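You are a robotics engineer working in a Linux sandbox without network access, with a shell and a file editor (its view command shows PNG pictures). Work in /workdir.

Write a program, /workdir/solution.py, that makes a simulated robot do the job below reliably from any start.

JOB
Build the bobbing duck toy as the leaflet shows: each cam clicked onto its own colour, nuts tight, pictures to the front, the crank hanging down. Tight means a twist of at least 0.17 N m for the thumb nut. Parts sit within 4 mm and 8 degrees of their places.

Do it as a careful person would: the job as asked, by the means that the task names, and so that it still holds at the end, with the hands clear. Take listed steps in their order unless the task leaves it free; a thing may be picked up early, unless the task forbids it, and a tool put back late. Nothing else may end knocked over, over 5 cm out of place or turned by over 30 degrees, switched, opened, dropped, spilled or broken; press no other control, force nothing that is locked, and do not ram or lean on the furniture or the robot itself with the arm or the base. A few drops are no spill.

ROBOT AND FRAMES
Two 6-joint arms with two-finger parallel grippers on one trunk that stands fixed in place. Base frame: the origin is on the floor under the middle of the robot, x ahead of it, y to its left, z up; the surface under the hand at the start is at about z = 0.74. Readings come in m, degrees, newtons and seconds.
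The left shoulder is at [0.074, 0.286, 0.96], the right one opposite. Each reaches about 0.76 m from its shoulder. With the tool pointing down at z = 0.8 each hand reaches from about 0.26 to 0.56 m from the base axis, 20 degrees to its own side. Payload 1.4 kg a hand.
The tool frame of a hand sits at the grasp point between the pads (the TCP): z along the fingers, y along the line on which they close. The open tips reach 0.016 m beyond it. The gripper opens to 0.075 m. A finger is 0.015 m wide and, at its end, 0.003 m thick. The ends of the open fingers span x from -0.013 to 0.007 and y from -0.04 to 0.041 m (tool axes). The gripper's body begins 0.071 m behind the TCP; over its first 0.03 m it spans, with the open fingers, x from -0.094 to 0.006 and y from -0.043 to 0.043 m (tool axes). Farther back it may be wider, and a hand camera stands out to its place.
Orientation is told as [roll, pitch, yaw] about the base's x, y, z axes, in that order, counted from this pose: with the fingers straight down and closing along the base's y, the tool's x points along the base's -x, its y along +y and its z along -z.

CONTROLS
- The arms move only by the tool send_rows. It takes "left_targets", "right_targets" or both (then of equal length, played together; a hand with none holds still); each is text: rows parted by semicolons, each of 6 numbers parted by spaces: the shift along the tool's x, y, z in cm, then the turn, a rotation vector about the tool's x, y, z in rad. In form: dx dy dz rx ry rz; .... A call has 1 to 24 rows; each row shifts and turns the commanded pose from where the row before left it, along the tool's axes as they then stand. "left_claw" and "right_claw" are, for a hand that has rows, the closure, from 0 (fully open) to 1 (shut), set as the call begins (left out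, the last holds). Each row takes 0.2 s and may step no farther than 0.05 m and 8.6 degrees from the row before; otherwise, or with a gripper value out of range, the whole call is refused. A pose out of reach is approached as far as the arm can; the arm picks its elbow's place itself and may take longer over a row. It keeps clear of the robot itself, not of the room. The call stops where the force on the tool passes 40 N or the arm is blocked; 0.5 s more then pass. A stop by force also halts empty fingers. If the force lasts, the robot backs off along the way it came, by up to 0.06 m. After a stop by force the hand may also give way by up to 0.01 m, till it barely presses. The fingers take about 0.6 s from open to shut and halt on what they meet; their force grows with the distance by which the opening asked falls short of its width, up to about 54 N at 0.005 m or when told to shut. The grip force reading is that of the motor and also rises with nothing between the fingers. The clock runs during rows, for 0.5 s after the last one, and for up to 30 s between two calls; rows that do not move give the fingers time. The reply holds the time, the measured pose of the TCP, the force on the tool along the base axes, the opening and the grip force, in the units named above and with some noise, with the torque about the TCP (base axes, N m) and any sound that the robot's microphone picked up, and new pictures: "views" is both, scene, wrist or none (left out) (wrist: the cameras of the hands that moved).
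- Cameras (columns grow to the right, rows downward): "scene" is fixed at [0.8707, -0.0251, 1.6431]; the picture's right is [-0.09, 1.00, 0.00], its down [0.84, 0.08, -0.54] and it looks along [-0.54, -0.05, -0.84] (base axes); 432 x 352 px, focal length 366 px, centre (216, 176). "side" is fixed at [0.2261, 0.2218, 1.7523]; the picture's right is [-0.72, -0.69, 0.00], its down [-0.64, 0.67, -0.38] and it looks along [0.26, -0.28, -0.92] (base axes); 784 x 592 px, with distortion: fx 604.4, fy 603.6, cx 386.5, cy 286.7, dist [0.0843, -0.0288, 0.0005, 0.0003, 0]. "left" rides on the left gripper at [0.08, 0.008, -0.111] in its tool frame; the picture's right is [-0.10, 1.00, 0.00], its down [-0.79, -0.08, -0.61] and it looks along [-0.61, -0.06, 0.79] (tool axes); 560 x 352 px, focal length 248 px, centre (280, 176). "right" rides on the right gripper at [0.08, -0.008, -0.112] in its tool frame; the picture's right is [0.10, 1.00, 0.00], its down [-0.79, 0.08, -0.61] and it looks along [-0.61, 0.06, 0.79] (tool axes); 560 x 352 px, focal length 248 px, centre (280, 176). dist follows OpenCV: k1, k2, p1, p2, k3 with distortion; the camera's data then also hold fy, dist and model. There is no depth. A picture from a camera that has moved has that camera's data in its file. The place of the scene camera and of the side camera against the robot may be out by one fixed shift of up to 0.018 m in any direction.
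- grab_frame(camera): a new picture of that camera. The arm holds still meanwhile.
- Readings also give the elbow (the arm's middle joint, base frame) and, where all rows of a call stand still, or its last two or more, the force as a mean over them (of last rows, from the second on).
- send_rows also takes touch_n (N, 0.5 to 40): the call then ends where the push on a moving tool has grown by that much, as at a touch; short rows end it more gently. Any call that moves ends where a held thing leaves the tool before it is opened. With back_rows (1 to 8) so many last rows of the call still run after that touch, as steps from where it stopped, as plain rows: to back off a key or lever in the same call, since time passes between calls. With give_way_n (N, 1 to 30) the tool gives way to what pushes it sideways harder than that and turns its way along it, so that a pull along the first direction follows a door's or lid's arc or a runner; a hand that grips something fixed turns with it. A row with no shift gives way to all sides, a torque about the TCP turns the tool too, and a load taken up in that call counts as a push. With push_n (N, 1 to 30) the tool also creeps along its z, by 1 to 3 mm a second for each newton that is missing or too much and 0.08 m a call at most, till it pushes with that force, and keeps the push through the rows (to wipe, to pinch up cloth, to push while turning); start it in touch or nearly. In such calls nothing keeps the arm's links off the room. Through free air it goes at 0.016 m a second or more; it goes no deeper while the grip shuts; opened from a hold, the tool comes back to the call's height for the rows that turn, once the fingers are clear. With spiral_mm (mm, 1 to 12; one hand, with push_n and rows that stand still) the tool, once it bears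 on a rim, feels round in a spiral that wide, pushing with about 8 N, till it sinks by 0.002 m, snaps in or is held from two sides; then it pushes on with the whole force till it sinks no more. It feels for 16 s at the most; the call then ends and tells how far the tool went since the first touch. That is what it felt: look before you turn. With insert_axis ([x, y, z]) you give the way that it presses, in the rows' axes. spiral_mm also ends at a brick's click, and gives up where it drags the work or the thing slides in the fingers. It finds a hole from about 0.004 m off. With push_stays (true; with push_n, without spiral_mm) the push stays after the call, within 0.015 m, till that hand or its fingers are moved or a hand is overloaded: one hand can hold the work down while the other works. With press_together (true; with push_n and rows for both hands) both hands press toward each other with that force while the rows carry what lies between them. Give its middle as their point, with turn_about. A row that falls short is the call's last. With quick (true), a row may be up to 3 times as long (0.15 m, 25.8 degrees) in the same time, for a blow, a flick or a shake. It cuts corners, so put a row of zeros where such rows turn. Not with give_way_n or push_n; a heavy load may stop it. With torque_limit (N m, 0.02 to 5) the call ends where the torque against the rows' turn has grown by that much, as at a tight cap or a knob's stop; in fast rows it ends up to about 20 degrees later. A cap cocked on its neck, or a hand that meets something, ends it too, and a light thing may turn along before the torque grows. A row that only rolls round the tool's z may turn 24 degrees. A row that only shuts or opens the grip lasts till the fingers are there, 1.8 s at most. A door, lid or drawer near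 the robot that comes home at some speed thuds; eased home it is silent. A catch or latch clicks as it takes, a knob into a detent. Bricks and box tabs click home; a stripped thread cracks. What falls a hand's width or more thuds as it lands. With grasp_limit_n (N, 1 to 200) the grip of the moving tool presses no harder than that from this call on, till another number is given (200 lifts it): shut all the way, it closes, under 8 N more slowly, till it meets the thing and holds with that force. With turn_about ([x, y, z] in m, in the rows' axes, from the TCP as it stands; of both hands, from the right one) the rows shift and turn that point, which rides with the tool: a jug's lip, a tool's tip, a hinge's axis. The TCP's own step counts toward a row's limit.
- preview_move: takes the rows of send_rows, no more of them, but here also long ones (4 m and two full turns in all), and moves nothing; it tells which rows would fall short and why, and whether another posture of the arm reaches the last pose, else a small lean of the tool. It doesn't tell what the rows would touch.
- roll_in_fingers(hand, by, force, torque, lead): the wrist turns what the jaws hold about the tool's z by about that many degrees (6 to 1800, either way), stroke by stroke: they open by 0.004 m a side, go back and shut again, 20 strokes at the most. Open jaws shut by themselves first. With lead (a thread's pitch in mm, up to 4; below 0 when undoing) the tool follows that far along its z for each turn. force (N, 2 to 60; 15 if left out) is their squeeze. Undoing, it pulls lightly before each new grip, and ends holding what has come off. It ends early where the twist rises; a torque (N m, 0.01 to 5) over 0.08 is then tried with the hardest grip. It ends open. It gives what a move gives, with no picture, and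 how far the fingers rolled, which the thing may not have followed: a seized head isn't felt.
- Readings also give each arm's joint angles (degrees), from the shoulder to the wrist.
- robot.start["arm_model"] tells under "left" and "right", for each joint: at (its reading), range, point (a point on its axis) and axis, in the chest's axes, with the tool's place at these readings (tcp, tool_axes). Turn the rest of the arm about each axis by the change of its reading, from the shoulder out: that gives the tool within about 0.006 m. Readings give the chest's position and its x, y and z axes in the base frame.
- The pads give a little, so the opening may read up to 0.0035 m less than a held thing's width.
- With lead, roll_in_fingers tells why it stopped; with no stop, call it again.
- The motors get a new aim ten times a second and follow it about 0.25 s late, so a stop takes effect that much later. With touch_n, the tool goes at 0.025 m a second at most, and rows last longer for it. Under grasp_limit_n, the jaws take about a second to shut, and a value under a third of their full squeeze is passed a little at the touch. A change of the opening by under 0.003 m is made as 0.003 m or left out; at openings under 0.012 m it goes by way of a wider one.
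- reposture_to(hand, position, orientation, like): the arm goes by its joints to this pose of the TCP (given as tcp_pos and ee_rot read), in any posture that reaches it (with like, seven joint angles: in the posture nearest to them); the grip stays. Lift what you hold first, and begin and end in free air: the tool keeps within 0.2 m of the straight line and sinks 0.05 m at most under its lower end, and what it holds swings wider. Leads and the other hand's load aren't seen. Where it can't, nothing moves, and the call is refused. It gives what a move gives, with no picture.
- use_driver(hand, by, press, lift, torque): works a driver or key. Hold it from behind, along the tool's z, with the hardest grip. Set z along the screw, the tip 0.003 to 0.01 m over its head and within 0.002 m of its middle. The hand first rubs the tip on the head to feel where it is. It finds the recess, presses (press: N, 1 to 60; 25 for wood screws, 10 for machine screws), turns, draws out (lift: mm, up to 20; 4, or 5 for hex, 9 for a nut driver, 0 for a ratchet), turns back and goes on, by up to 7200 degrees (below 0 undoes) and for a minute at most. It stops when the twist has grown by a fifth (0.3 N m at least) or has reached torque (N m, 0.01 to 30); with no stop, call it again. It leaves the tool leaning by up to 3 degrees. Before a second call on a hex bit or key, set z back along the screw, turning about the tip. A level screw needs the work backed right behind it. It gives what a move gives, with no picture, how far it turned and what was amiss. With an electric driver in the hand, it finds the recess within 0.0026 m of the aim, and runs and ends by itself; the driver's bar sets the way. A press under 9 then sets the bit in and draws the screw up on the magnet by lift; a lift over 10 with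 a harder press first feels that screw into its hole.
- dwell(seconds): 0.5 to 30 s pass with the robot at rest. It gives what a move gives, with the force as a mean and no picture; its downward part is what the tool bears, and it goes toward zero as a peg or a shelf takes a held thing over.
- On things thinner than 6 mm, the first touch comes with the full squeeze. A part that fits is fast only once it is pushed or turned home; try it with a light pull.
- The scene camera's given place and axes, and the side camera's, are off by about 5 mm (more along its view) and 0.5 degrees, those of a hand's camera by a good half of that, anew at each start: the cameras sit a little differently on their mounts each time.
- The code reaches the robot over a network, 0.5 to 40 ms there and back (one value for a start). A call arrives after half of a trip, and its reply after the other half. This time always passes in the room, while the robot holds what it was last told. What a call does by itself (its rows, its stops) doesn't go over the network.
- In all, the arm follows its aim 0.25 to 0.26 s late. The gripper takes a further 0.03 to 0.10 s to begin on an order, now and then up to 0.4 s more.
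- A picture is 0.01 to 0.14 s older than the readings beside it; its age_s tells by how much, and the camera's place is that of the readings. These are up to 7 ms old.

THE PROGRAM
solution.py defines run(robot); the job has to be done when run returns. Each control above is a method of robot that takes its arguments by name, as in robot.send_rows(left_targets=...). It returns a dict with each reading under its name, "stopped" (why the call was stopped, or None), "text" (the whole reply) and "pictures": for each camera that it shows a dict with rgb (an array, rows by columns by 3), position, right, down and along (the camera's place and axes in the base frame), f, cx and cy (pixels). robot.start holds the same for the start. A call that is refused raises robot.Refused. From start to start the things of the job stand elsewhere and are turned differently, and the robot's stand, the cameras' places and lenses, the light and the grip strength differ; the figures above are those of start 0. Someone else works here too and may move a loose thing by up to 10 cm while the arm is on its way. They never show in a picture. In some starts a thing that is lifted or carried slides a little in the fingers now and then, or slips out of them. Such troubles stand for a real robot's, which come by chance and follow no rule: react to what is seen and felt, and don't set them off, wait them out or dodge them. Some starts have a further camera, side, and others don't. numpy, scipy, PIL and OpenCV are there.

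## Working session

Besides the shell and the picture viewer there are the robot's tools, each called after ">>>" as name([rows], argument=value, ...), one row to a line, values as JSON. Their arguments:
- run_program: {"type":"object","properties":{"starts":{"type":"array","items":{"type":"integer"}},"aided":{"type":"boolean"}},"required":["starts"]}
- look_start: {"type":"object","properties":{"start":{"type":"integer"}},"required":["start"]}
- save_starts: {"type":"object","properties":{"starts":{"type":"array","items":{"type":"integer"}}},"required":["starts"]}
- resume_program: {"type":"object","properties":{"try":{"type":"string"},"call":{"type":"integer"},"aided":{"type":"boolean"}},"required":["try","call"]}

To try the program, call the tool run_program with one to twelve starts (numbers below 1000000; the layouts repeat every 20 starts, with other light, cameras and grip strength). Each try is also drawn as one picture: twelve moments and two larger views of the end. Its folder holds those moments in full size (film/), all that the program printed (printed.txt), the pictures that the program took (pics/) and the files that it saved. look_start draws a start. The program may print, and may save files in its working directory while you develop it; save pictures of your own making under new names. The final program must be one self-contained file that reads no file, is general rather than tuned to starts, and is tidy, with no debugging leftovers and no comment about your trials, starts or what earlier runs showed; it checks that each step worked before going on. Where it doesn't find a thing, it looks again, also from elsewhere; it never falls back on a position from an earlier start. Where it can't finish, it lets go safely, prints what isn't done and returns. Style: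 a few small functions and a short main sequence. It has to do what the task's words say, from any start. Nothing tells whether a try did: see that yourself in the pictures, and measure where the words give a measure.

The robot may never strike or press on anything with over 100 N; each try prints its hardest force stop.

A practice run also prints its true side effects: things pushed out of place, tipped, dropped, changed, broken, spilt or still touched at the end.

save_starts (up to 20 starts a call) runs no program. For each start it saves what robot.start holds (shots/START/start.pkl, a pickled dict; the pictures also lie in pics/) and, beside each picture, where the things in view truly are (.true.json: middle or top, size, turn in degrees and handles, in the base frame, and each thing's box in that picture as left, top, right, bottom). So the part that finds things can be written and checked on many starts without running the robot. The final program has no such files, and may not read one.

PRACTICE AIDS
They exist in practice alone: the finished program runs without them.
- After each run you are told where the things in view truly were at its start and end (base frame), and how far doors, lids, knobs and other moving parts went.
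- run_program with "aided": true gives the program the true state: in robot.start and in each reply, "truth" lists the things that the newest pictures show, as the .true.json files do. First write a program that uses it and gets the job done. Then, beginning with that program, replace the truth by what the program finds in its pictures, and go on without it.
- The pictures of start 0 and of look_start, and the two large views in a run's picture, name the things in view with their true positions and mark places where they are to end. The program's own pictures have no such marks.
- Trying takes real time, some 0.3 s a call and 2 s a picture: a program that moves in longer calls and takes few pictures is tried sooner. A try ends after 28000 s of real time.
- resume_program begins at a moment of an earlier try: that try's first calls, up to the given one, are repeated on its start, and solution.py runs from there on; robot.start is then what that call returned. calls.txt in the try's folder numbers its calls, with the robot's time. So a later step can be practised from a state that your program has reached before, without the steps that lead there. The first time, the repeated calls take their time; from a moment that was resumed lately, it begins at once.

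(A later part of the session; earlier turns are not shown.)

```bash
cd /workdir; ls; wc -l src/*; cat src/00_head.py src/10_geometry.py src/20_model.py
```

```text
build.py
dev
exp
pics
runs
shots
solution.py
src
start0
tmp
   16 src/00_head.py
  132 src/10_geometry.py
  193 src/20_model.py
  103 src/30_vision.py
  105 src/31_edges.py
  153 src/32_fit.py
  128 src/35_search.py
  104 src/40_kinematics.py
  218 src/45_hand.py
   48 src/50_planning.py
  259 src/60_bench.py
  116 src/65_plans.py
  126 src/70_handling.py
   92 src/75_fastening.py
  123 src/90_main.py
 1916 total
"""Builds the bobbing duck toy.

Lengths are in millimetres and poses are 4 x 4 matrices. The kit frame has its
origin on the mat under the middle of the toy, x away from the robot, y to the
left and z up.
"""
import contextlib
import functools
import itertools

import cv2
import numpy as np
from scipy.linalg import block_diag
from scipy.optimize import lsq_linear
from scipy.spatial import cKDTree
from scipy.spatial.transform import Rotation
# ------------------------------------------------------------------ geometry

X, Y, Z = np.eye(3)
inverse = np.linalg.inv


def pose(position=(0, 0, 0), rotation=np.eye(3)):
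    matrix = np.eye(4)
    matrix[:3, :3], matrix[:3, 3] = rotation, position
    return matrix


def turn(axis, degrees):
    return Rotation.from_rotvec(np.multiply(axis, np.radians(degrees))).as_matrix()


def rotvec(rotation):
    return Rotation.from_matrix(rotation[:3, :3]).as_rotvec()


def apply(matrix, points):
    return np.asarray(points, float) @ matrix[:3, :3].T + matrix[:3, 3]


def nudged(matrix, step):
    """The pose after a shift and a turn (six numbers) along its own axes."""
    return matrix @ pose(step[:3], Rotation.from_rotvec(step[3:]).as_matrix())


def difference(start, end):
    """The six numbers that nudge one pose into another."""
    relative = inverse(start) @ end
    return np.r_[relative[:3, 3], rotvec(relative)]


def shifted(matrix, shift):
    return pose(shift) @ matrix


def tilted(point, degrees):
    return pose(point, turn(Y, degrees)) @ pose(np.negative(point))


def rectangle(u, v, width, height):
    return [(u + a * width / 2, v + b * height / 2) for a, b in ((-1, -1), (1, -1), (1, 1), (-1, 1))]


def arc(u, v, radii, first, last, count):
    angles = np.radians(np.linspace(first, last, count))
    return [tuple(point) for point in np.c_[np.cos(angles), np.sin(angles)] * radii + (u, v)]


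def circle(u, v, radius, sides=20):
    return arc(u, v, radius, 0, 360, sides + 1)[:-1]


def mirrored(half):
    """An outline from its half with positive first coordinates."""
    return list(half) + [(-u, v) for u, v in half[::-1] if u > 1e-6]


def wound(outline, sense):
    outline = np.array(outline, float)
    u, v = outline.T
    return outline if sense * (u @ np.roll(v, -1) - v @ np.roll(u, -1)) > 0 else outline[::-1]


class Shape:
    """A body made of lofts: corners, flat faces and the edges between them."""

    def __init__(self):
        self.corners = np.zeros((0, 3))
        self.edges = np.zeros((0, 4), int)
        self.normals = np.zeros((0, 3))
        self.loops, self.paints = [], []

    def add_face(self, loops, normal, paint):
        self.loops.append(loops)
        self.normals = np.vstack([self.normals, normal / np.linalg.norm(normal)])
        self.paints.append(paint)
        return len(self.loops) - 1

    def add_walls(self, rings, caps, paint):
        """Joins rings of as many corners each, from one cap to the other."""
        count = len(rings[0])
        numbers = len(self.corners) + np.arange(count * len(rings)).reshape(-1, count)
        self.corners = np.vstack([self.corners, *rings])
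        self.loops[caps[0]].append(numbers[0])
        self.loops[caps[1]].append(numbers[-1])
        below = np.full(count, caps[0])
        for lower, upper in zip(numbers, numbers[1:]):
            loops = np.c_[lower, np.roll(lower, -1), np.roll(upper, -1), upper]
            a, b, c, d = self.corners[loops.T]
            walls = np.array([self.add_face([loop], normal, paint) for loop, normal in zip(loops, np.cross(c - a, d - b))])
            self.edges = np.r_[self.edges, np.c_[loops[:, :2], walls, below], np.c_[loops[:, 1:3], walls, np.roll(walls, -1)]]
            below = walls
        self.edges = np.r_[self.edges, np.c_[loops[:, 2:], below, np.full(count, caps[1])]]

    def loft(self, axes, sections, paint, holes=(), ends=None):
        """Adds outlines that are drawn in two axes, each at its level along the third."""
        frame = np.eye(3)[["xyz".index(name) for name in axes]]
        caps = [self.add_face([], sign * frame[2], end) for sign, end in zip((-1, 1), ends or (paint, paint))]

        def ring(level, outline, sense):
            return np.c_[wound(outline, sense * np.linalg.det(frame)), np.full(len(outline), level)] @ frame

        self.add_walls([ring(level, outline, 1) for level, outline in sections], caps, paint)
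        for hole in holes:
            self.add_walls([ring(sections[end][0], hole, -1) for end in (0, -1)], caps, "hole")
        return self

    def prism(self, axes, outline, low, high, paint, holes=(), ends=None):
        return self.loft(axes, [(low, outline), (high, outline)], paint, holes, ends)

    def box(self, x, y, length_x, length_y, low, high, paint, holes=(), ends=None):
        return self.prism("xyz", rectangle(x, y, length_x, length_y), low, high, paint, holes, ends)

    def cloud(self, spacing):
        """Points all over the four-cornered faces."""
        points = [self.corners]
        for loop in (loops[0] for loops in self.loops if len(loops[0]) == 4):
            a, b, c, d = self.corners[loop]
            lengths = np.linalg.norm([[b - a, c - d], [d - a, c - b]], axis=2).max(1)
            s, t = (grid.reshape(-1, 1) for grid in np.meshgrid(*(np.linspace(0, 1, int(n / spacing) + 2) for n in lengths)))
            points.append((a + (b - a) * s) * (1 - t) + (d + (c - d) * s) * t)
        points = np.concatenate(points)
        return points[np.unique(np.round(points / spacing * 2), axis=0, return_index=True)[1]]


@functools.lru_cache(maxsize=None)
def cloud_of(shape):
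    return shape.cloud(4)
# ----------------------------------------------------------------- the things

MAT_HEIGHT = 749.0
MAT_X, MAT_Y = (-180, 160), (-380, 380)
GRID_LINES = np.array([((x, MAT_Y[0], 0), (x, MAT_Y[1], 0)) for x in range(-170, 160, 20)]
                      + [((MAT_X[0], y, 0), (MAT_X[1], y, 0)) for y in range(-370, 380, 20)], float).swapaxes(0, 1)
STUDS = ((16, 80), (16, -80))
SEATS = {"red": 45, "green": 0, "blue": -45}
CAMS = {"red": ((17.9, 17.9), 6.0, 14.4), "green": ((22.0, 15.9), 0.0, 12.3), "blue": ((18.9, 18.9), -5.0, 15.5)}
BASE_TOP, AXLE, DECK_BOTTOM, DECK_TOP, STUD_TOP = 18.0, 54.0, 88.0, 104.0, 118.0
RACK_TOP, TAB, ROD_LENGTH, SOCKET, THREAD, NUT_WIDTH = 15.0, 13.0, 78.0, 12.5, 6.0, 25.0
QUARTER = pose(rotation=turn(Z, 90))
FINGER_SECTIONS = ((-71, -90, 3, 24.5), (-60, -89, 3, 24.5), (-49.8, -65.2, 2, 23.8), (-40, -51.2, 1.7, 20),
                   (-26, -40.4, 1.4, 14.05), (-10.4, -28.1, 0.8, 7.55), (3, -16.3, 0, 5.2), (16, -4.3, 0, 2.8))
FULL_OPENING, PAD = 75.1, np.array([0.0, 0.0, 9.0])


def finger_shape(side):
    return Shape().loft("xyz", [(z, [(x, side * y) for x, y in ((heel, inner), (6.1, inner), (6.1, outer), (heel, outer))])
                                for z, heel, inner, outer in FINGER_SECTIONS], "finger")


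FINGERS = {side: finger_shape(side) for side in (1, -1)}
PALM = Shape().box(-44, 0, 100, 86, -101, -71, "finger").box(-44, 0, 60, 60, -150, -101, "finger")
WRIST = Shape().box(-44, 0, 90, 90, -260, -150, "finger").box(28, 0, 84, 24, -130, -118, "finger")
WRIST.box(89, 0, 38, 48, -140, -101, "finger")


SHELF_FRONT, SHELF_TOP = 160.0, 895.0


def shelf_shape():
    """The robot's own stand, in the base frame."""
    shape = Shape().box(0, 0, 2 * SHELF_FRONT, 1100, 0, SHELF_TOP, "finger")
    for y in (300, -300):
        shape.prism("xyz", circle(60, y, 65), 895, 1030, "finger")
    return shape


def racks_shape():
    shape = Shape().box(125, 270, 26, 190, 0, RACK_TOP, "wood").box(125, -270, 26, 170, 0, RACK_TOP, "wood")
    for x in (-80, -10, 55):
        shape.box(x, 270, 22, 190, 0, RACK_TOP, "wood")
    fork = np.add(mirrored([(16, 0), (16, 46), (5.4, 46), (5.4, 35)]), (120, 0))
    for y in (115, -85):
        shape.prism("xzy", fork, y - 4.5, y + 4.5, "wood")
    return shape


def base_shape():
    shape = Shape().box(5, 0, 80, 250, 0, BASE_TOP, "wood", [rectangle(0, y, 41, 9.3) for y in (100, -100)])
    slots = [rectangle(-48, y, 4.5, length) for y, length in ((0, 23), (72, 14), (-72, 14))]
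    shape.box(-48.5, 0, 27, 250, 0, BASE_TOP, "wood", slots, ("wood", "grass"))
    for stud in STUDS:
        shape.prism("xyz", circle(*stud, 2.9, 12), BASE_TOP, STUD_TOP, "steel")
    return shape


def cheek_shape():
    half = [(20, -TAB), (20, 0), (29, 0), (29, 70), (8.3, 70), (5.35, 66), (5.35, 31)]
    return Shape().prism("xzy", mirrored(half), -4.5, 4.5, "wood")


def shaft_shape():
    shape = Shape()
    for low, high in ((-94.7, -50.6), (-39.4, -5.6), (5.6, 39.4), (50.6, 94.7)):
        shape.prism("xzy", circle(0, 0, 6.9), low, high, "wood")
    for colour, y in SEATS.items():
        shape.prism("xzy", rectangle(0, 0, 10, 10), y - 5.6, y + 5.6, colour)
    shape.prism("xzy", circle(0, 0, 5), 94.7, 110, "wood").prism("xzy", circle(0, 0, 5), -110, -94.7, "wood")
    shape.prism("xzy", arc(0, 0, 7.9, 0, 180, 9) + arc(0, -22, 7.9, 180, 360, 9), -117, -110, "wood")
    return shape.prism("xzy", circle(0, -22, 6.7), -141, -117, "red")


def cam_shape(colour):
    radii, middle, foot = CAMS[colour]
    rim = arc(0, middle, radii, -np.degrees(np.arcsin(foot / radii[1])), 90, 12)
    slot = [(5.25, 5.1), (5.25, middle - foot + 2), (6.5, middle - foot)]
    return Shape().prism("xzy", mirrored(slot + rim), -5, 5, colour)


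def deck_shape():
    holes = [circle(*stud, 3.65, 12) for stud in STUDS] + [rectangle(0, y, 11, 11) for y in SEATS.values()]
    holes += [rectangle(19, 0, 4.6, 51.2), rectangle(-19, 0, 4.6, 37.3)]
    return Shape().box(0, 0, 58, 224, 0, DECK_TOP - DECK_BOTTOM, "wood", holes, ("wood", "pond"))


def nut_shape():
    shape = Shape().prism("xyz", circle(0, 0, 6.5, 12), 0, 4, "olive")
    return shape.prism("xyz", circle(0, 0, 12.85, 12), 4, 14, "olive", [circle(0, 0, 3.1, 12)], ("olive", "brass"))


def card_shape(half, tab, paint):
    outline = mirrored([(tab / 2, -TAB), (tab / 2, 0)] + half)
    return Shape().prism("yzx", outline, -2, 2, "card", ends=(paint, "card"))


def wave_shape(length, height, teeth, tab, paint):
    crest = [(length / 2 * (1 - i / teeth), height - 5 * (i % 2)) for i in range(teeth + 1)]
    return card_shape([(length / 2, 0)] + crest, tab, paint)


def frog_shape():
    half = [(20, 0), (22.8, 3.5), (20.5, 6.5), (15.5, 7.8), (16.6, 13), (15.8, 19), (13, 24)]
    return card_shape(half + arc(8, 27.3, 5.3, -10, 160, 6) + [(0, 28.3)], 22, "leaf")


def bulrush_shape():
    side = [(13, 0), (15, 32), (11.3, 32), (12.6, 41)] + arc(10, 48.5, (3.9, 9), -30, 210, 7) + [(7, 41), (5.7, 32)]
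    return card_shape(side + [(2.9, 32), (2.9, 55)] + arc(0, 62.5, (3.9, 9), -20, 90, 4), 13, "leaf")


def rod_shape():
    return Shape().box(0, 0, 10, 10, 0, ROD_LENGTH, "oak")


def duck_shape():
    breast = [(11, 0), (14.5, 3.5), (15.8, 8.5), (14.7, 13), (11.5, 16.5), (14.3, 18.8), (16, 21.4)]
    head = [(20.5, 22), (22.5, 23.6), (20.5, 25.2)] + arc(8.3, 24.4, 8.2, 10, 215, 10)
    back = [(-4, 18.8), (-11, 16.3), (-18.6, 21.7), (-15.3, 6.5), (-13.8, 3), (-11, 0)]
    return Shape().prism("yzx", breast + head + back, -8.5, 8.5, "yellow")


class Body:
    """A thing in the room; its pose is None as long as it has not been found."""

    def __init__(self, name, shape, place=None):
        self.name, self.shape, self.pose, self.goal = name, shape, place, np.eye(4)


class Part(Body):
    """A part of the toy: what it sits on, its place on the base, how far it slides in, and where it can be held.

    A grip is a point, a closing direction and a width.
    """

    def __init__(self, name, shape, parent, goal, depth, grips, turns=1, rack=None):
        super().__init__(name, shape, rack)
        self.kind = name.split()[-1]
        self.parent, self.goal, self.depth, self.grips, self.rack = parent, pose(goal), depth, grips, rack
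        self.symmetries = [pose(rotation=turn(Z, 360 * i / turns)) for i in range(turns)]
        self.mounted, self.last_seen = False, None
        self.turned, self.tight = 0.0, False

    def lose(self):
        self.last_seen, self.pose, self.mounted = self.pose[:3, 3], None, False

    def homes(self):
        """The poses that are right for the part, on what it sits on."""
        return [inverse(self.parent.goal) @ self.goal @ symmetry for symmetry in self.symmetries]


def frame_parts(base):
    cheek_grips = [((0, 0, z), X, 58) for z in (58, 45)] + [((x, 0, 58), Y, 9) for x in (17, -17)]
    cheeks = [Part(f"{side} cheek", cheek_shape(), base, (0, 100 * sign, BASE_TOP), TAB, cheek_grips, 2,
                   pose((125, 270 + 50 * sign, RACK_TOP)) @ QUARTER) for side, sign in (("right", -1), ("left", 1))]
    shaft_grips = [((0, y, 0), turn(Y, lean) @ X, 13.8) for lean in (0, -15, 15, -30, -45) for y in (-22, 22)]
    shaft = Part("crank shaft", shaft_shape(), base, (0, 0, AXLE), 39, shaft_grips, 1, pose((120, 15, 40)))
    cams = []
    for colour, y in reversed(SEATS.items()):
        radii, middle, foot = CAMS[colour]
        grips = [((0, side, middle), X, 2 * radii[0]) for side in (0, 3, -3)]
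        cams.append(Part(f"{colour} cam", cam_shape(colour), shaft, (0, y, AXLE), 5 + foot - middle, grips, 2))
    deck = Part("pond deck", deck_shape(), base, (0, 0, DECK_BOTTOM), STUD_TOP - DECK_BOTTOM, [((0, 0, 10), X, 58)], 1,
                pose((-135, 0, 0)))
    nut_grips = [((0, 0, 10), turn(Z, 15 + 30 * i) @ X, NUT_WIDTH) for i in range(6)]
    nuts = [Part(f"{side} nut", nut_shape(), base, (*stud, DECK_TOP), STUD_TOP - DECK_TOP, nut_grips, 12)
            for side, stud in zip(("left", "right"), STUDS)]
    return [*cheeks, shaft, *cams, deck, *nuts], deck


def scenery_parts(base, deck):
    waves = [Part(f"{paint} wave", wave_shape(length, height, teeth, tab, paint), deck, (x, 0, DECK_TOP), TAB,
                  [((0, 0, height - 7), X, 4)], 1, pose((rack, 290, RACK_TOP)))
             for paint, x, rack, length, height, teeth, tab in (("teal", -19, -10, 150, 19, 7, 36), ("navy", 19, 55, 112, 30, 5, 50))]
    rods, ducks = [], []
    for (colour, y), rack in zip(SEATS.items(), (-210, -270, -330)):
        foot = AXLE + CAMS[colour][1] + CAMS[colour][0][1]
        grips = [((0, 0, ROD_LENGTH - 12), axis, 10) for axis in (X, Y)]
        rods.append(Part(f"{colour} cam's rod", rod_shape(), deck, (0, y, foot), DECK_TOP - foot, grips, 4, pose((125, rack, 1))))
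        grips = [((0, 0, 12), X, 17), ((4, 0, 9), Y, 31), ((-4, 0, 9), Y, 31)]
        ducks.append(Part(f"{colour} cam's duck", duck_shape(), rods[-1], (0, y, foot + ROD_LENGTH - SOCKET), SOCKET, grips))
    rushes = [Part(f"{side} bulrush", bulrush_shape(), base, (-48, 72 * sign, BASE_TOP), TAB, [((0, 0, 63), X, 4)], 1,
                   pose((-80, 270 + 65 * sign, RACK_TOP))) for side, sign in (("right", -1), ("left", 1))]
    grips = [((0, y, z), X, 4) for y, z in ((0, 24), (8, 28), (-8, 28))]
    frog = Part("card frog", frog_shape(), base, (-48, 0, BASE_TOP), TAB, grips, 1, pose((-80, 270, RACK_TOP)))
    return [*waves, *rods, *ducks, *rushes, frog]


def kit_parts(base):
    """The parts in the order of the leaflet."""
    frame, deck = frame_parts(base)
    return frame + scenery_parts(base, deck)
```

```bash
cd /workdir; cat src/30_vision.py src/31_edges.py src/32_fit.py src/35_search.py
```

```text
# -------------------------------------------------------------------- vision

WIDTH, HEIGHT = 560, 352
NEAR = 12.0
PAINTS = {"mat": (110, 150, 142), "wood": (235, 210, 160), "table": (235, 195, 135),
          "grass": (180, 230, 135), "pond": (165, 220, 238), "hole": (80, 60, 40),
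          "steel": (170, 165, 150), "red": (205, 70, 62), "green": (75, 170, 88),
          "blue": (62, 108, 190), "yellow": (240, 182, 50), "brass": (220, 172, 58),
          "teal": (55, 135, 148), "navy": (45, 85, 155), "leaf": (62, 130, 60),
          "olive": (105, 125, 65), "card": (190, 192, 182), "oak": (205, 165, 105),
          "finger": (55, 55, 58)}


class Photo:
    """A picture of a hand camera, with the camera's pose in the kit frame."""

    def __init__(self, picture, place):
        self.rgb = picture["rgb"].astype(np.float32)
        self.focal = picture["f"]
        self.centre = np.array([picture["cx"], picture["cy"]]) - 0.5
        self.pose = place

    def pixels(self, local):
        return local[..., :2] / local[..., 2:] * self.focal + self.centre

    def project(self, points):
        return self.pixels(apply(inverse(self.pose), points))

    def rays(self, pixels):
        flat = (np.asarray(pixels, float) - self.centre) / self.focal
        return np.concatenate([flat, np.ones_like(flat[..., :1])], axis=-1)

    def on_level(self, pixels, height):
        """Where the rays through the pixels meet a level plane."""
        rays = self.rays(pixels) @ self.pose[:3, :3].T
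        return self.pose[:3, 3] + rays * (height - self.pose[2, 3]) / rays[..., 2:]

    def colours(self, pixels):
        return cv2.remap(self.rgb, pixels.astype(np.float32), None, cv2.INTER_LINEAR,
                         borderMode=cv2.BORDER_REPLICATE)


def clipped(loop):
    """The part of a loop that lies in front of the camera."""
    if loop[:, 2].min() >= NEAR:
        return loop
    kept = []
    for a, b in zip(loop, np.roll(loop, -1, axis=0)):
        if a[2] >= NEAR:
            kept.append(a)
        if (a[2] >= NEAR) != (b[2] >= NEAR):
            kept.append(a + (b - a) * (NEAR - a[2]) / (b[2] - a[2]))
    return np.array(kept).reshape(-1, 3)


class Drawing:
    """What a photo should show: the face and the body at every pixel."""

    def __init__(self, photo, bodies):
        self.photo = photo
        self.nearness = np.zeros((HEIGHT, WIDTH), np.float32)
        self.face = np.zeros((HEIGHT, WIDTH), np.int32)
        planes, colours, names, paints = [np.zeros(3)], [PAINTS["table"]], [""], ["table"]
        for body in bodies:
            shape, local = body.shape, inverse(photo.pose) @ body.pose
            corners, normals = apply(local, shape.corners), shape.normals @ local[:3, :3].T
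            offsets = (normals * corners[[loops[0][0] for loops in shape.loops]]).sum(1)
            light = 0.62 + 0.38 * (shape.normals @ body.pose[2, :3]).clip(-0.3, 1)
            for i in np.flatnonzero(offsets < -1e-3):
                plane = normals[i] / offsets[i]
                if self.fill([clipped(corners[loop]) for loop in shape.loops[i]], plane, len(planes)):
                    planes.append(plane)
                    colours.append(np.multiply(PAINTS[shape.paints[i]], light[i]))
                    names.append(body.name)
                    paints.append(shape.paints[i])
        self.planes, self.colours = np.array(planes), np.array(colours, float)
        self.names, self.paints = np.array(names), np.array(paints)

    def fill(self, loops, plane, number):
        loops = [self.photo.pixels(loop) for loop in loops if len(loop) > 2]
        if not loops:
            return False
        left, top = np.maximum(np.floor(loops[0].min(0)), 0).astype(int)
        right, bottom = np.minimum(np.ceil(loops[0].max(0)) + 1, (WIDTH, HEIGHT)).astype(int)
        if right <= left or bottom <= top:
            return False
        inside = np.zeros((bottom - top, right - left), np.uint8)
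        cv2.fillPoly(inside, [np.round((loop - (left, top)) * 16).astype(np.int32) for loop in loops], 1, shift=4)
        u = (np.arange(left, right) - self.photo.centre[0]) / self.photo.focal
        v = (np.arange(top, bottom) - self.photo.centre[1]) / self.photo.focal
        nearness = np.minimum(plane[0] * u + (plane[1] * v + plane[2])[:, None], 1 / NEAR)
        window = np.s_[top:bottom, left:right]
        nearer = (inside > 0) & (nearness > self.nearness[window])
        self.nearness[window][nearer] = nearness[nearer]
        self.face[window][nearer] = number
        return True

    def face_at(self, pixels):
        u, v = np.moveaxis(np.round(pixels).astype(int), -1, 0)
        return self.face[v.clip(0, HEIGHT - 1), u.clip(0, WIDTH - 1)]

    def mask(self, *names):
        return np.isin(self.names, names)[self.face]
class Edges:
    """Points on the visible edges of a body, and how well the photo fits beside each."""

    STEP = 0.5

    def __init__(self, drawing, body, reach, spacing=4.0):
        self.photo, self.body = drawing.photo, body
        found = [outline_points(drawing, body, spacing)]
        found += [grid_points(drawing, 2 * spacing)] if body.name == "mat" and reach <= 6 else []
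        self.points, self.across, self.contrast = (np.concatenate(column) for column in zip(*found))
        self.pixels = self.photo.project(self.points)
        self.offsets = np.arange(-reach, reach + self.STEP / 2, self.STEP)
        self.response = self.responses() if len(self.points) else np.zeros((0, len(self.offsets)))

    def responses(self):
        """The strength of the expected step, or of a grid line, at each offset across an edge."""
        offsets = np.arange(-3, len(self.offsets) + 3) * self.STEP + self.offsets[0]
        spots = self.pixels[:, None] + offsets[:, None] * self.across[:, None]
        along = (self.across @ [[0, 1], [-1, 0]])[:, None]
        profile = np.mean([self.photo.colours(spots + k * along) for k in (-2, -1, 0, 1, 2)], axis=0)
        size = np.linalg.norm(self.contrast, axis=1)
        slope = (profile[:, 5:-1] + profile[:, 4:-2] - profile[:, 2:-4] - profile[:, 1:-5]) / 3
        signed = np.einsum("nlc,nc->nl", slope, self.contrast / np.maximum(size, 1e-9)[:, None])
        step = np.maximum(signed * (size[:, None] > 45), 0.5 * np.linalg.norm(slope, axis=2))
        grey = profile.mean(2)
        line = 1.5 * (2 * grey[:, 3:-3] - grey[:, :-6] - grey[:, 6:]) * (np.abs(grey[:, :-6] - grey[:, 6:]) < 10)
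        return np.maximum(np.where(size[:, None] > 0, step, line), 0)

    def peaks(self, count=3):
        """The best few offsets for each point, and how much each is to be believed."""
        before, middle, after = self.response[:, :-2], self.response[:, 1:-1], self.response[:, 2:]
        height = np.where((middle > before) & (middle >= after), middle, 0)
        best = np.argsort(-height, axis=1)[:, :count]
        before, middle, after, height = (np.take_along_axis(a, best, 1) for a in (before, middle, after, height))
        fraction = 0.5 * (before - after) / np.minimum(before - 2 * middle + after, -1e-6)
        belief = height ** 2 / (height ** 2 + 10 ** 2) * (height / np.maximum(height[:, :1], 1e-6)) ** 0.5
        return self.offsets[best + 1] + self.STEP * fraction.clip(-1, 1), belief

    def found(self):
        """Which of the points lie on an edge in the photo."""
        offsets, belief = self.peaks()
        return ((np.abs(offsets) < 1.2) & (belief > 0.2)).any(1)

    def slopes(self, pivot):
        """How far each point moves across its edge for a nudge of the pivot."""
        local = apply(inverse(self.photo.pose), self.points)
        pull = np.c_[self.across, -(self.across * local[:, :2]).sum(1) / local[:, 2]]
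        pull = (pull * self.photo.focal / local[:, 2:]) @ self.photo.pose[:3, :3].T @ pivot[:3, :3]
        return np.c_[pull, np.cross(apply(inverse(pivot), self.points), pull)]


def spaced_points(photo, starts, ends, spacing):
    """Points along segments, evenly spaced in the photo, with the direction across them."""
    to_camera = inverse(photo.pose)
    a, b = apply(to_camera, starts), apply(to_camera, ends)
    low, high = np.zeros(len(a)), np.ones(len(a))
    side, rise = (np.array([WIDTH, HEIGHT]) / 2 - 4) / photo.focal
    for plane, least in (((1, 0, side), 0), ((-1, 0, side), 0), ((0, 1, rise), 0), ((0, -1, rise), 0), (Z, 2 * NEAR)):
        first, second = a @ plane - least, b @ plane - least
        crossing = first / np.where(first == second, 1e-9, first - second)
        low = np.where(first < 0, np.maximum(low, np.where(second < 0, 1, crossing)), low)
        high = np.where(second < 0, np.minimum(high, crossing), high)
    seen = low < high
    a, b = (a + (b - a) * low[:, None])[seen], (a + (b - a) * high[:, None])[seen]
    span = photo.pixels(b) - photo.pixels(a)
    length = np.linalg.norm(span, axis=1)
    counts = np.where(length > 1.5, np.maximum(np.floor(length / spacing - 0.3), 1), 0).astype(int)
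    index = np.repeat(np.arange(len(a)), counts)
    part = ((np.arange(len(index)) - np.repeat(np.cumsum(counts) - counts, counts) + 1) / (counts[index] + 1))[:, None]
    near, far = (1 - part) / a[index, 2:], part / b[index, 2:]
    return (a[index] * near + b[index] * far) / (near + far), (span[index] / length[index, None]) @ [[0, 1], [-1, 0]]


def outline_points(drawing, body, spacing):
    """The visible creases and silhouettes of a body, with the step in colour across them."""
    photo, name, shape, place = drawing.photo, body.name, body.shape, body.pose
    corners, normals = apply(place, shape.corners), shape.normals @ place[:3, :3].T
    start, end, one, other = shape.edges.T
    sight = corners[start] - photo.pose[:3, 3]
    front, back = (sight * normals[one]).sum(1) < 0, (sight * normals[other]).sum(1) < 0
    crease = (normals[one] * normals[other]).sum(1) < 0.8
    drawn = (front != back) | (front & crease)
    local, across = spaced_points(photo, corners[start[drawn]], corners[end[drawn]], spacing)
    pixels = photo.pixels(local)
    sides = [drawing.face_at(pixels + sign * 1.6 * across) for sign in (-1, 1)]
    gaps = np.array([((drawing.planes[side] * local).sum(1) - 1) * local[:, 2] for side in sides])
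    own = np.array([drawing.names[side] == name for side in sides])
    contrast = drawing.colours[sides[1]] - drawing.colours[sides[0]]
    keep = (gaps < np.where(own, 3.0, 0.6)).all(0) & (own & (np.abs(gaps) < 3)).any(0)
    keep &= np.linalg.norm(contrast, axis=1) > 8
    for sign in (-1, 1):
        keep &= (drawing.paints[drawing.face_at(pixels + sign * 4 * across)] != "finger") | name.startswith("finger")
    return apply(photo.pose, local[keep]), across[keep], contrast[keep]


def grid_points(drawing, spacing):
    """The points of the mat's grid lines that lie open and near enough to be seen."""
    photo = drawing.photo
    local, across = spaced_points(photo, *GRID_LINES, spacing)
    pixels = photo.pixels(local)
    points = apply(photo.pose, local)
    keep = np.linalg.norm(photo.on_level(pixels + across, 0) - points, axis=1) < 2.2
    for k in (-5, 0, 5):
        keep &= drawing.paints[drawing.face_at(pixels + k * across)] == "mat"
    return points[keep], across[keep], np.zeros((keep.sum(), 3))


def covariance(shifts, degrees):
    return np.diag(np.square(np.r_[np.broadcast_to(shifts, 3), np.radians(np.broadcast_to(degrees, 3))]))


def lever(pivot):
    """Turns a nudge of a pivot into one about the origin of the frame that the pivot stands in."""
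    matrix = np.kron(np.eye(2), pivot[:3, :3])
    matrix[:3, 3:] = np.cross(pivot[:3, 3], pivot[:3, :3].T).T
    return matrix


def about(pivot, spread):
    return lever(pivot) @ spread @ lever(pivot).T


def level(body, spread):
    """A spread that is given in the kit's axes, in those of a body."""
    return about(pose(rotation=body.pose[:3, :3].T), spread)


class Guess:
    """The uncertain pose of a body, with the things that move along with it."""

    def __init__(self, body, spread, riders=()):
        self.body, self.spread, self.movers = body, spread, [body, *riders]
        self.total, self.doubt = np.zeros(6), spread

    def state(self):
        return [mover.pose for mover in self.movers], self.total, self.doubt

    def restore(self, state):
        poses, self.total, self.doubt = state
        for mover, place in zip(self.movers, poses):
            mover.pose = place

    def nudge(self, step):
        change = nudged(self.body.pose, step) @ inverse(self.body.pose)
        for mover in self.movers:
            mover.pose = change @ mover.pose
        self.total = self.total + step

    def surprise(self):
        """How far the body has been moved, in standard deviations."""
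        return np.sqrt(self.total @ inverse(self.spread) @ self.total)

    def sense(self, body, photo):
        """One if a nudge moves the body before the camera, minus one if it moves the camera."""
        return (body in self.movers) - (photo in self.movers)

    def slopes(self, edges):
        return self.sense(edges.body, edges.photo) * edges.slopes(self.body.pose)


def rough_step(sets, guess, share, random, tries=1200):
    """The nudge that brings most edges onto a likely place, searched over a share of the spread."""
    root = np.linalg.cholesky(guess.spread) * share
    slopes = np.concatenate([guess.slopes(edges) for edges in sets]) @ root
    response = np.concatenate([edges.response for edges in sets])
    thinned = np.s_[::max(1, len(slopes) // 300)]
    slopes, merit = slopes[thinned], (response / (response + 20)).astype(np.float32)[thinned]
    rows, middle = np.arange(len(slopes)), merit.shape[1] // 2
    trials = np.r_[np.zeros((1, 6)), random.normal(size=(2 * tries, 6))]
    scale = inverse(np.linalg.cholesky(slopes.T @ slopes / len(slopes) + np.eye(6) * 4.0))
    for blur in (4.0, 3.0, 2.0, 1.2, 0.8):
        width = 2 * round(blur) + 1
        soft = cv2.blur(cv2.dilate(merit, np.ones((1, width))), (width, 1))
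        soft = np.pad(soft - soft.mean(1, keepdims=True), ((0, 0), (1, 1)))
        columns = np.round(trials @ slopes.T / Edges.STEP).astype(int) + middle + 1
        score = soft[rows, columns.clip(0, soft.shape[1] - 1)].mean(1) - 0.003 * (trials ** 2).sum(1)
        best = trials[np.argsort(-score)[:tries // 15]]
        trials = np.r_[best, np.repeat(best, 14, axis=0) + 0.5 * blur * random.normal(size=(14 * len(best), 6)) @ scale]
    return root @ best[0]


def fine_step(sets, guesses, widths):
    """Nudges all the guesses together onto the edges, and notes how sure each of them is then."""
    slopes = np.concatenate([np.hstack([guess.slopes(edges) for guess in guesses]) for edges in sets])
    offsets, belief = (np.concatenate(column) for column in zip(*(edges.peaks() for edges in sets)))
    prior = block_diag(*(inverse(guess.spread) for guess in guesses))
    expected = -np.concatenate([guess.total for guess in guesses])
    step = np.zeros(len(prior))
    for width in np.repeat(widths, 3):
        share = belief * np.exp(-0.5 * ((offsets - (slopes @ step)[:, None]) / width) ** 2)
        share *= belief / (share.sum(1, keepdims=True) + 0.15) / (2 * width) ** 2
        doubt = inverse((slopes.T * share.sum(1)) @ slopes + prior)
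        step = doubt @ (slopes.T @ (share * offsets).sum(1) + prior @ expected)
    for guess, first in zip(guesses, range(0, len(step), 6)):
        guess.nudge(step[first:first + 6])
        guess.doubt = doubt[first:first + 6, first:first + 6]


class View:
    """A photo, and a model of the room that is brought into line with it by the edges of its bodies."""

    def __init__(self, photo, bodies):
        self.photo, self.bodies, self.found = photo, bodies, {}
        self.random = np.random.default_rng(0)
        self.redraw()

    def redraw(self):
        self.drawing = Drawing(self.photo, self.bodies)

    def edges(self, bodies, reach):
        return [Edges(self.drawing, body, reach, 2.5 if isinstance(body, Part) else 4.0) for body in bodies]

    def share(self, *bodies):
        """The share of the bodies' edges that the photo bore out at their last fit; a bad one among them tells."""
        hits, counts = np.array([(self.found[body].sum(), len(self.found[body])) for body in bodies]).T
        weights = 150 / np.maximum(counts, 150)
        return min(hits @ weights / (counts @ weights + 5), ((hits + 20) / (counts + 20)).min() + 0.15)

    def roughly(self, guess, watched):
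        bodies = [body for body in watched if guess.sense(body, self.photo)]
        slopes = np.concatenate([guess.slopes(edges) for edges in self.edges(bodies, 1)])
        if len(slopes) < 12:
            return
        scatter = np.sqrt(np.percentile(((slopes @ guess.spread) * slopes).sum(1), 80))
        for share in (1.0, 0.4, 0.15):
            if scatter * share > 1.2:
                sets = self.edges(bodies, int(np.clip(3 * scatter * share, 7, 40)))
                if sum(len(edges.points) for edges in sets) >= 12:
                    guess.nudge(rough_step(sets, guess, share, self.random))
                    self.redraw()

    def attempt(self, guesses, watched):
        self.redraw()
        for guess in guesses:
            self.roughly(guess, watched)
        for reach, widths in ((5, (1.8, 1.1)), (3, (1.0, 0.6))):
            fine_step(self.edges(watched, reach), guesses, widths)
            self.redraw()
        self.found = self.found | {edges.body: edges.found() for edges in self.edges(watched, 3)}
        return self.share(*watched)

    def fit(self, guesses, watched, least, tries=1):
        """Keeps the best of some attempts if it bears out enough of the edges; else nothing is changed."""
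        before, best = [guess.state() for guess in guesses], None
        for _ in range(tries):
            share = self.attempt(guesses, watched)
            if best is None or share > best[0]:
                best = share, self.found, [guess.state() for guess in guesses]
            if best[0] > least + 0.12:
                break
            for guess, state in zip(guesses, best[2]):
                guess.restore(state)
                guess.nudge(self.random.multivariate_normal(np.zeros(6), 0.5 * guess.spread))
        share, self.found, after = best
        for guess, state in zip(guesses, after if share > least else before):
            guess.restore(state)
        self.redraw()
        return share > least
# -------------------------------------------------------------------- search

TABLE_X, TABLE_Y = (-215, 215), (-500, 500)


def tint(rgb):
    logs = np.log(np.asarray(rgb, np.float32) + 15)
    return (logs - logs[..., 1:2] * (1, 0.7, 1)).astype(np.float32)


@functools.lru_cache(maxsize=None)
def shades(paint):
    """The tints that a paint shows from shadow to glare."""
    darkest, glares = (0.2, (0, 30, 60, 100, 150)) if paint == "brass" else (0.35, (0, 20))
    return cKDTree([tint(np.minimum(np.multiply(PAINTS[paint], light) + glare, 255))
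                    for light in np.geomspace(darkest, 1.7, 20) for glare in glares])


def photo_tints(drawing):
    """The tint of each pixel, less the colour cast that the mat shows."""
    tints = tint(cv2.GaussianBlur(drawing.photo.rgb, None, 0.8))
    mat = (drawing.paints == "mat")[drawing.face]
    return tints - (np.median(tints[mat], axis=0) - tint(PAINTS["mat"])) * (1, 0, 1) if mat.sum() > 3000 else tints


def oddness(drawing, tints, wanted):
    """How unlike the drawn paint each of the wanted pixels looks."""
    odd = np.zeros((HEIGHT, WIDTH))
    for paint in set(drawing.paints):
        mask = (drawing.paints == paint)[drawing.face] & wanted
        odd[mask] = shades(paint).query(tints[mask])[0]
    return odd


def likeness(drawing, body):
    """The share of a body's pixels that have the colour that is drawn there."""
    inside = cv2.erode(drawing.mask(body.name).astype(np.uint8), np.ones((3, 3))) > 0
    return (oddness(drawing, photo_tints(drawing), inside)[inside] < 0.2).sum() / (inside.sum() + 1)


def unexplained(drawing, shape, wanted):
    """The wanted pixels that the drawing does not explain, and those of them that have one of a shape's paints."""
    tints = photo_tints(drawing)
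    odd = oddness(drawing, tints, wanted)
    mask = cv2.morphologyEx((odd > 0.16).astype(np.uint8), cv2.MORPH_OPEN, np.ones((4, 4))) > 0
    own = np.zeros_like(mask)
    own[mask] = np.min([shades(paint).query(tints[mask])[0] for paint in set(shape.paints) - {"hole"}], axis=0) < 0.15
    return mask, own


@functools.lru_cache(maxsize=None)
def resting_poses(shape):
    """The ways in which a shape can lie on a level top, with its middle over the origin."""
    poses, points = [], cloud_of(shape)
    for rotation in [np.eye(3), turn(X, 180)] + [turn(axis, sign * 90) for axis in (X, Y) for sign in (1, -1)]:
        turned = points @ rotation.T
        middle, lowest = turned.mean(0), turned[:, 2].min()
        feet = turned[turned[:, 2] < lowest + 0.005 * np.linalg.norm(np.ptp(points, axis=0)), :2] - middle[:2]
        if min(feet.max(0).min(), -feet.min(0).max()) > 0.11 * (middle[2] - lowest):
            poses.append(pose(-np.r_[middle[:2], lowest], rotation))
    return poses


def silhouette(photo, shape, place, scale):
    """The shape's outline in a scaled photo, as a small picture with a border, and where its corner lies."""
    pixels = photo.project(apply(place, shape.corners)).clip(-WIDTH, 2 * WIDTH) * scale
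    corner = np.floor(pixels.min(0)).astype(int) - 3
    picture = np.zeros(np.ceil(pixels.max(0) - corner + 4).astype(int)[::-1], np.uint8)
    spots = np.round((pixels - corner) * 16).astype(np.int32)
    for loops in shape.loops:
        cv2.fillPoly(picture, [spots[loop] for loop in loops], 1, shift=4)
    return picture, corner


def match_blob(drawing, shape, evidence, blob, level):
    """Scores and poses in which a shape, resting at a level, would cover a blob best."""
    photo, size = drawing.photo, np.linalg.norm(np.ptp(shape.corners, axis=0))
    left, top, width, height = blob
    centre = np.array([left + width / 2, top + height / 2])
    scale = min(1.0, 45 * np.linalg.norm(photo.on_level(centre, level) - photo.pose[:3, 3]) / (size * photo.focal))
    border = 160
    small = np.pad(cv2.resize(evidence, None, fx=scale, fy=scale, interpolation=cv2.INTER_AREA), border)
    reach = int(min(max(width, height) * scale / 2 + 4, 40))
    matches = []
    for rest, yaw in itertools.product(resting_poses(shape), range(0, 360, 10)):
        middle = level + apply(rest, shape.corners)[:, 2].max() / 2
        place = pose((*photo.on_level(centre, middle)[:2], level), turn(Z, yaw)) @ rest
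        picture, corner = silhouette(photo, shape, place, scale)
        template = (1.4 * picture - 0.4 * cv2.dilate(picture, np.ones((5, 5)))).astype(np.float32)
        u, v = (corner + border - reach).clip(0)
        window = small[v:v + len(picture) + 2 * reach, u:u + picture.shape[1] + 2 * reach]
        if min(np.subtract(window.shape, picture.shape)) >= 0:
            _, score, _, spot = cv2.minMaxLoc(cv2.matchTemplate(window, template, cv2.TM_CCORR))
            shift = photo.on_level(centre + (np.add(spot, (u, v)) - border - corner) / scale, middle) - photo.on_level(centre, middle)
            matches.append((score / scale ** 2, shifted(place, shift)))
    return sorted(matches, key=lambda match: -match[0])


def sightings(drawing, shape):
    """For each patch of the shape's colours that the drawing does not explain: the likeliest poses."""
    photo = drawing.photo
    hidden = cv2.dilate((drawing.paints == "finger")[drawing.face].astype(np.uint8), np.ones((9, 9))) > 0
    mask, own = unexplained(drawing, shape, ~hidden)
    evidence = np.where(hidden, 0, 1.6 * mask + 0.4 * own - 1).astype(np.float32)
    near_own = cv2.dilate(cv2.morphologyEx(own.astype(np.uint8), cv2.MORPH_OPEN, np.ones((3, 3))), np.ones((9, 9)))
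    _, _, boxes, centres = cv2.connectedComponentsWithStats(near_own * mask)
    smallest = np.prod(np.sort(np.ptp(shape.corners, axis=0))[:2])
    for box, centre in sorted(zip(boxes[1:], centres[1:]), key=lambda pair: -pair[0][4]):
        nearness = drawing.nearness[int(centre[1]), int(centre[0])]
        ground = apply(photo.pose, photo.rays(centre) / nearness) if nearness > 0 else photo.on_level(centre, -3)
        distance = apply(inverse(photo.pose), ground)[2]
        on_table = TABLE_X[0] < ground[0] < TABLE_X[1] and TABLE_Y[0] < ground[1] < TABLE_Y[1] and distance > 0
        if on_table and box[4] * (distance / photo.focal) ** 2 > 0.35 * smallest:
            matches = []
            for level in {round(ground[2]), 0} if ground[2] > 1 else {round(ground[2])}:
                matches += match_blob(drawing, shape, evidence, box[:4], level)
            yield distinct(shape, sorted(matches, key=lambda match: -match[0]))


def distinct(shape, matches, count=4):
    """The best few poses that differ in where they put the shape's surface."""
    kept, trees = [], []
    for score, place in matches[:40]:
        points = apply(place, cloud_of(shape))
        if score > 0.6 * matches[0][0] > 0 and len(kept) < count and all(tree.query(points)[0].max() > 4 for tree in trees):
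            kept.append((score, place))
            trees.append(cKDTree(points))
    return kept
```

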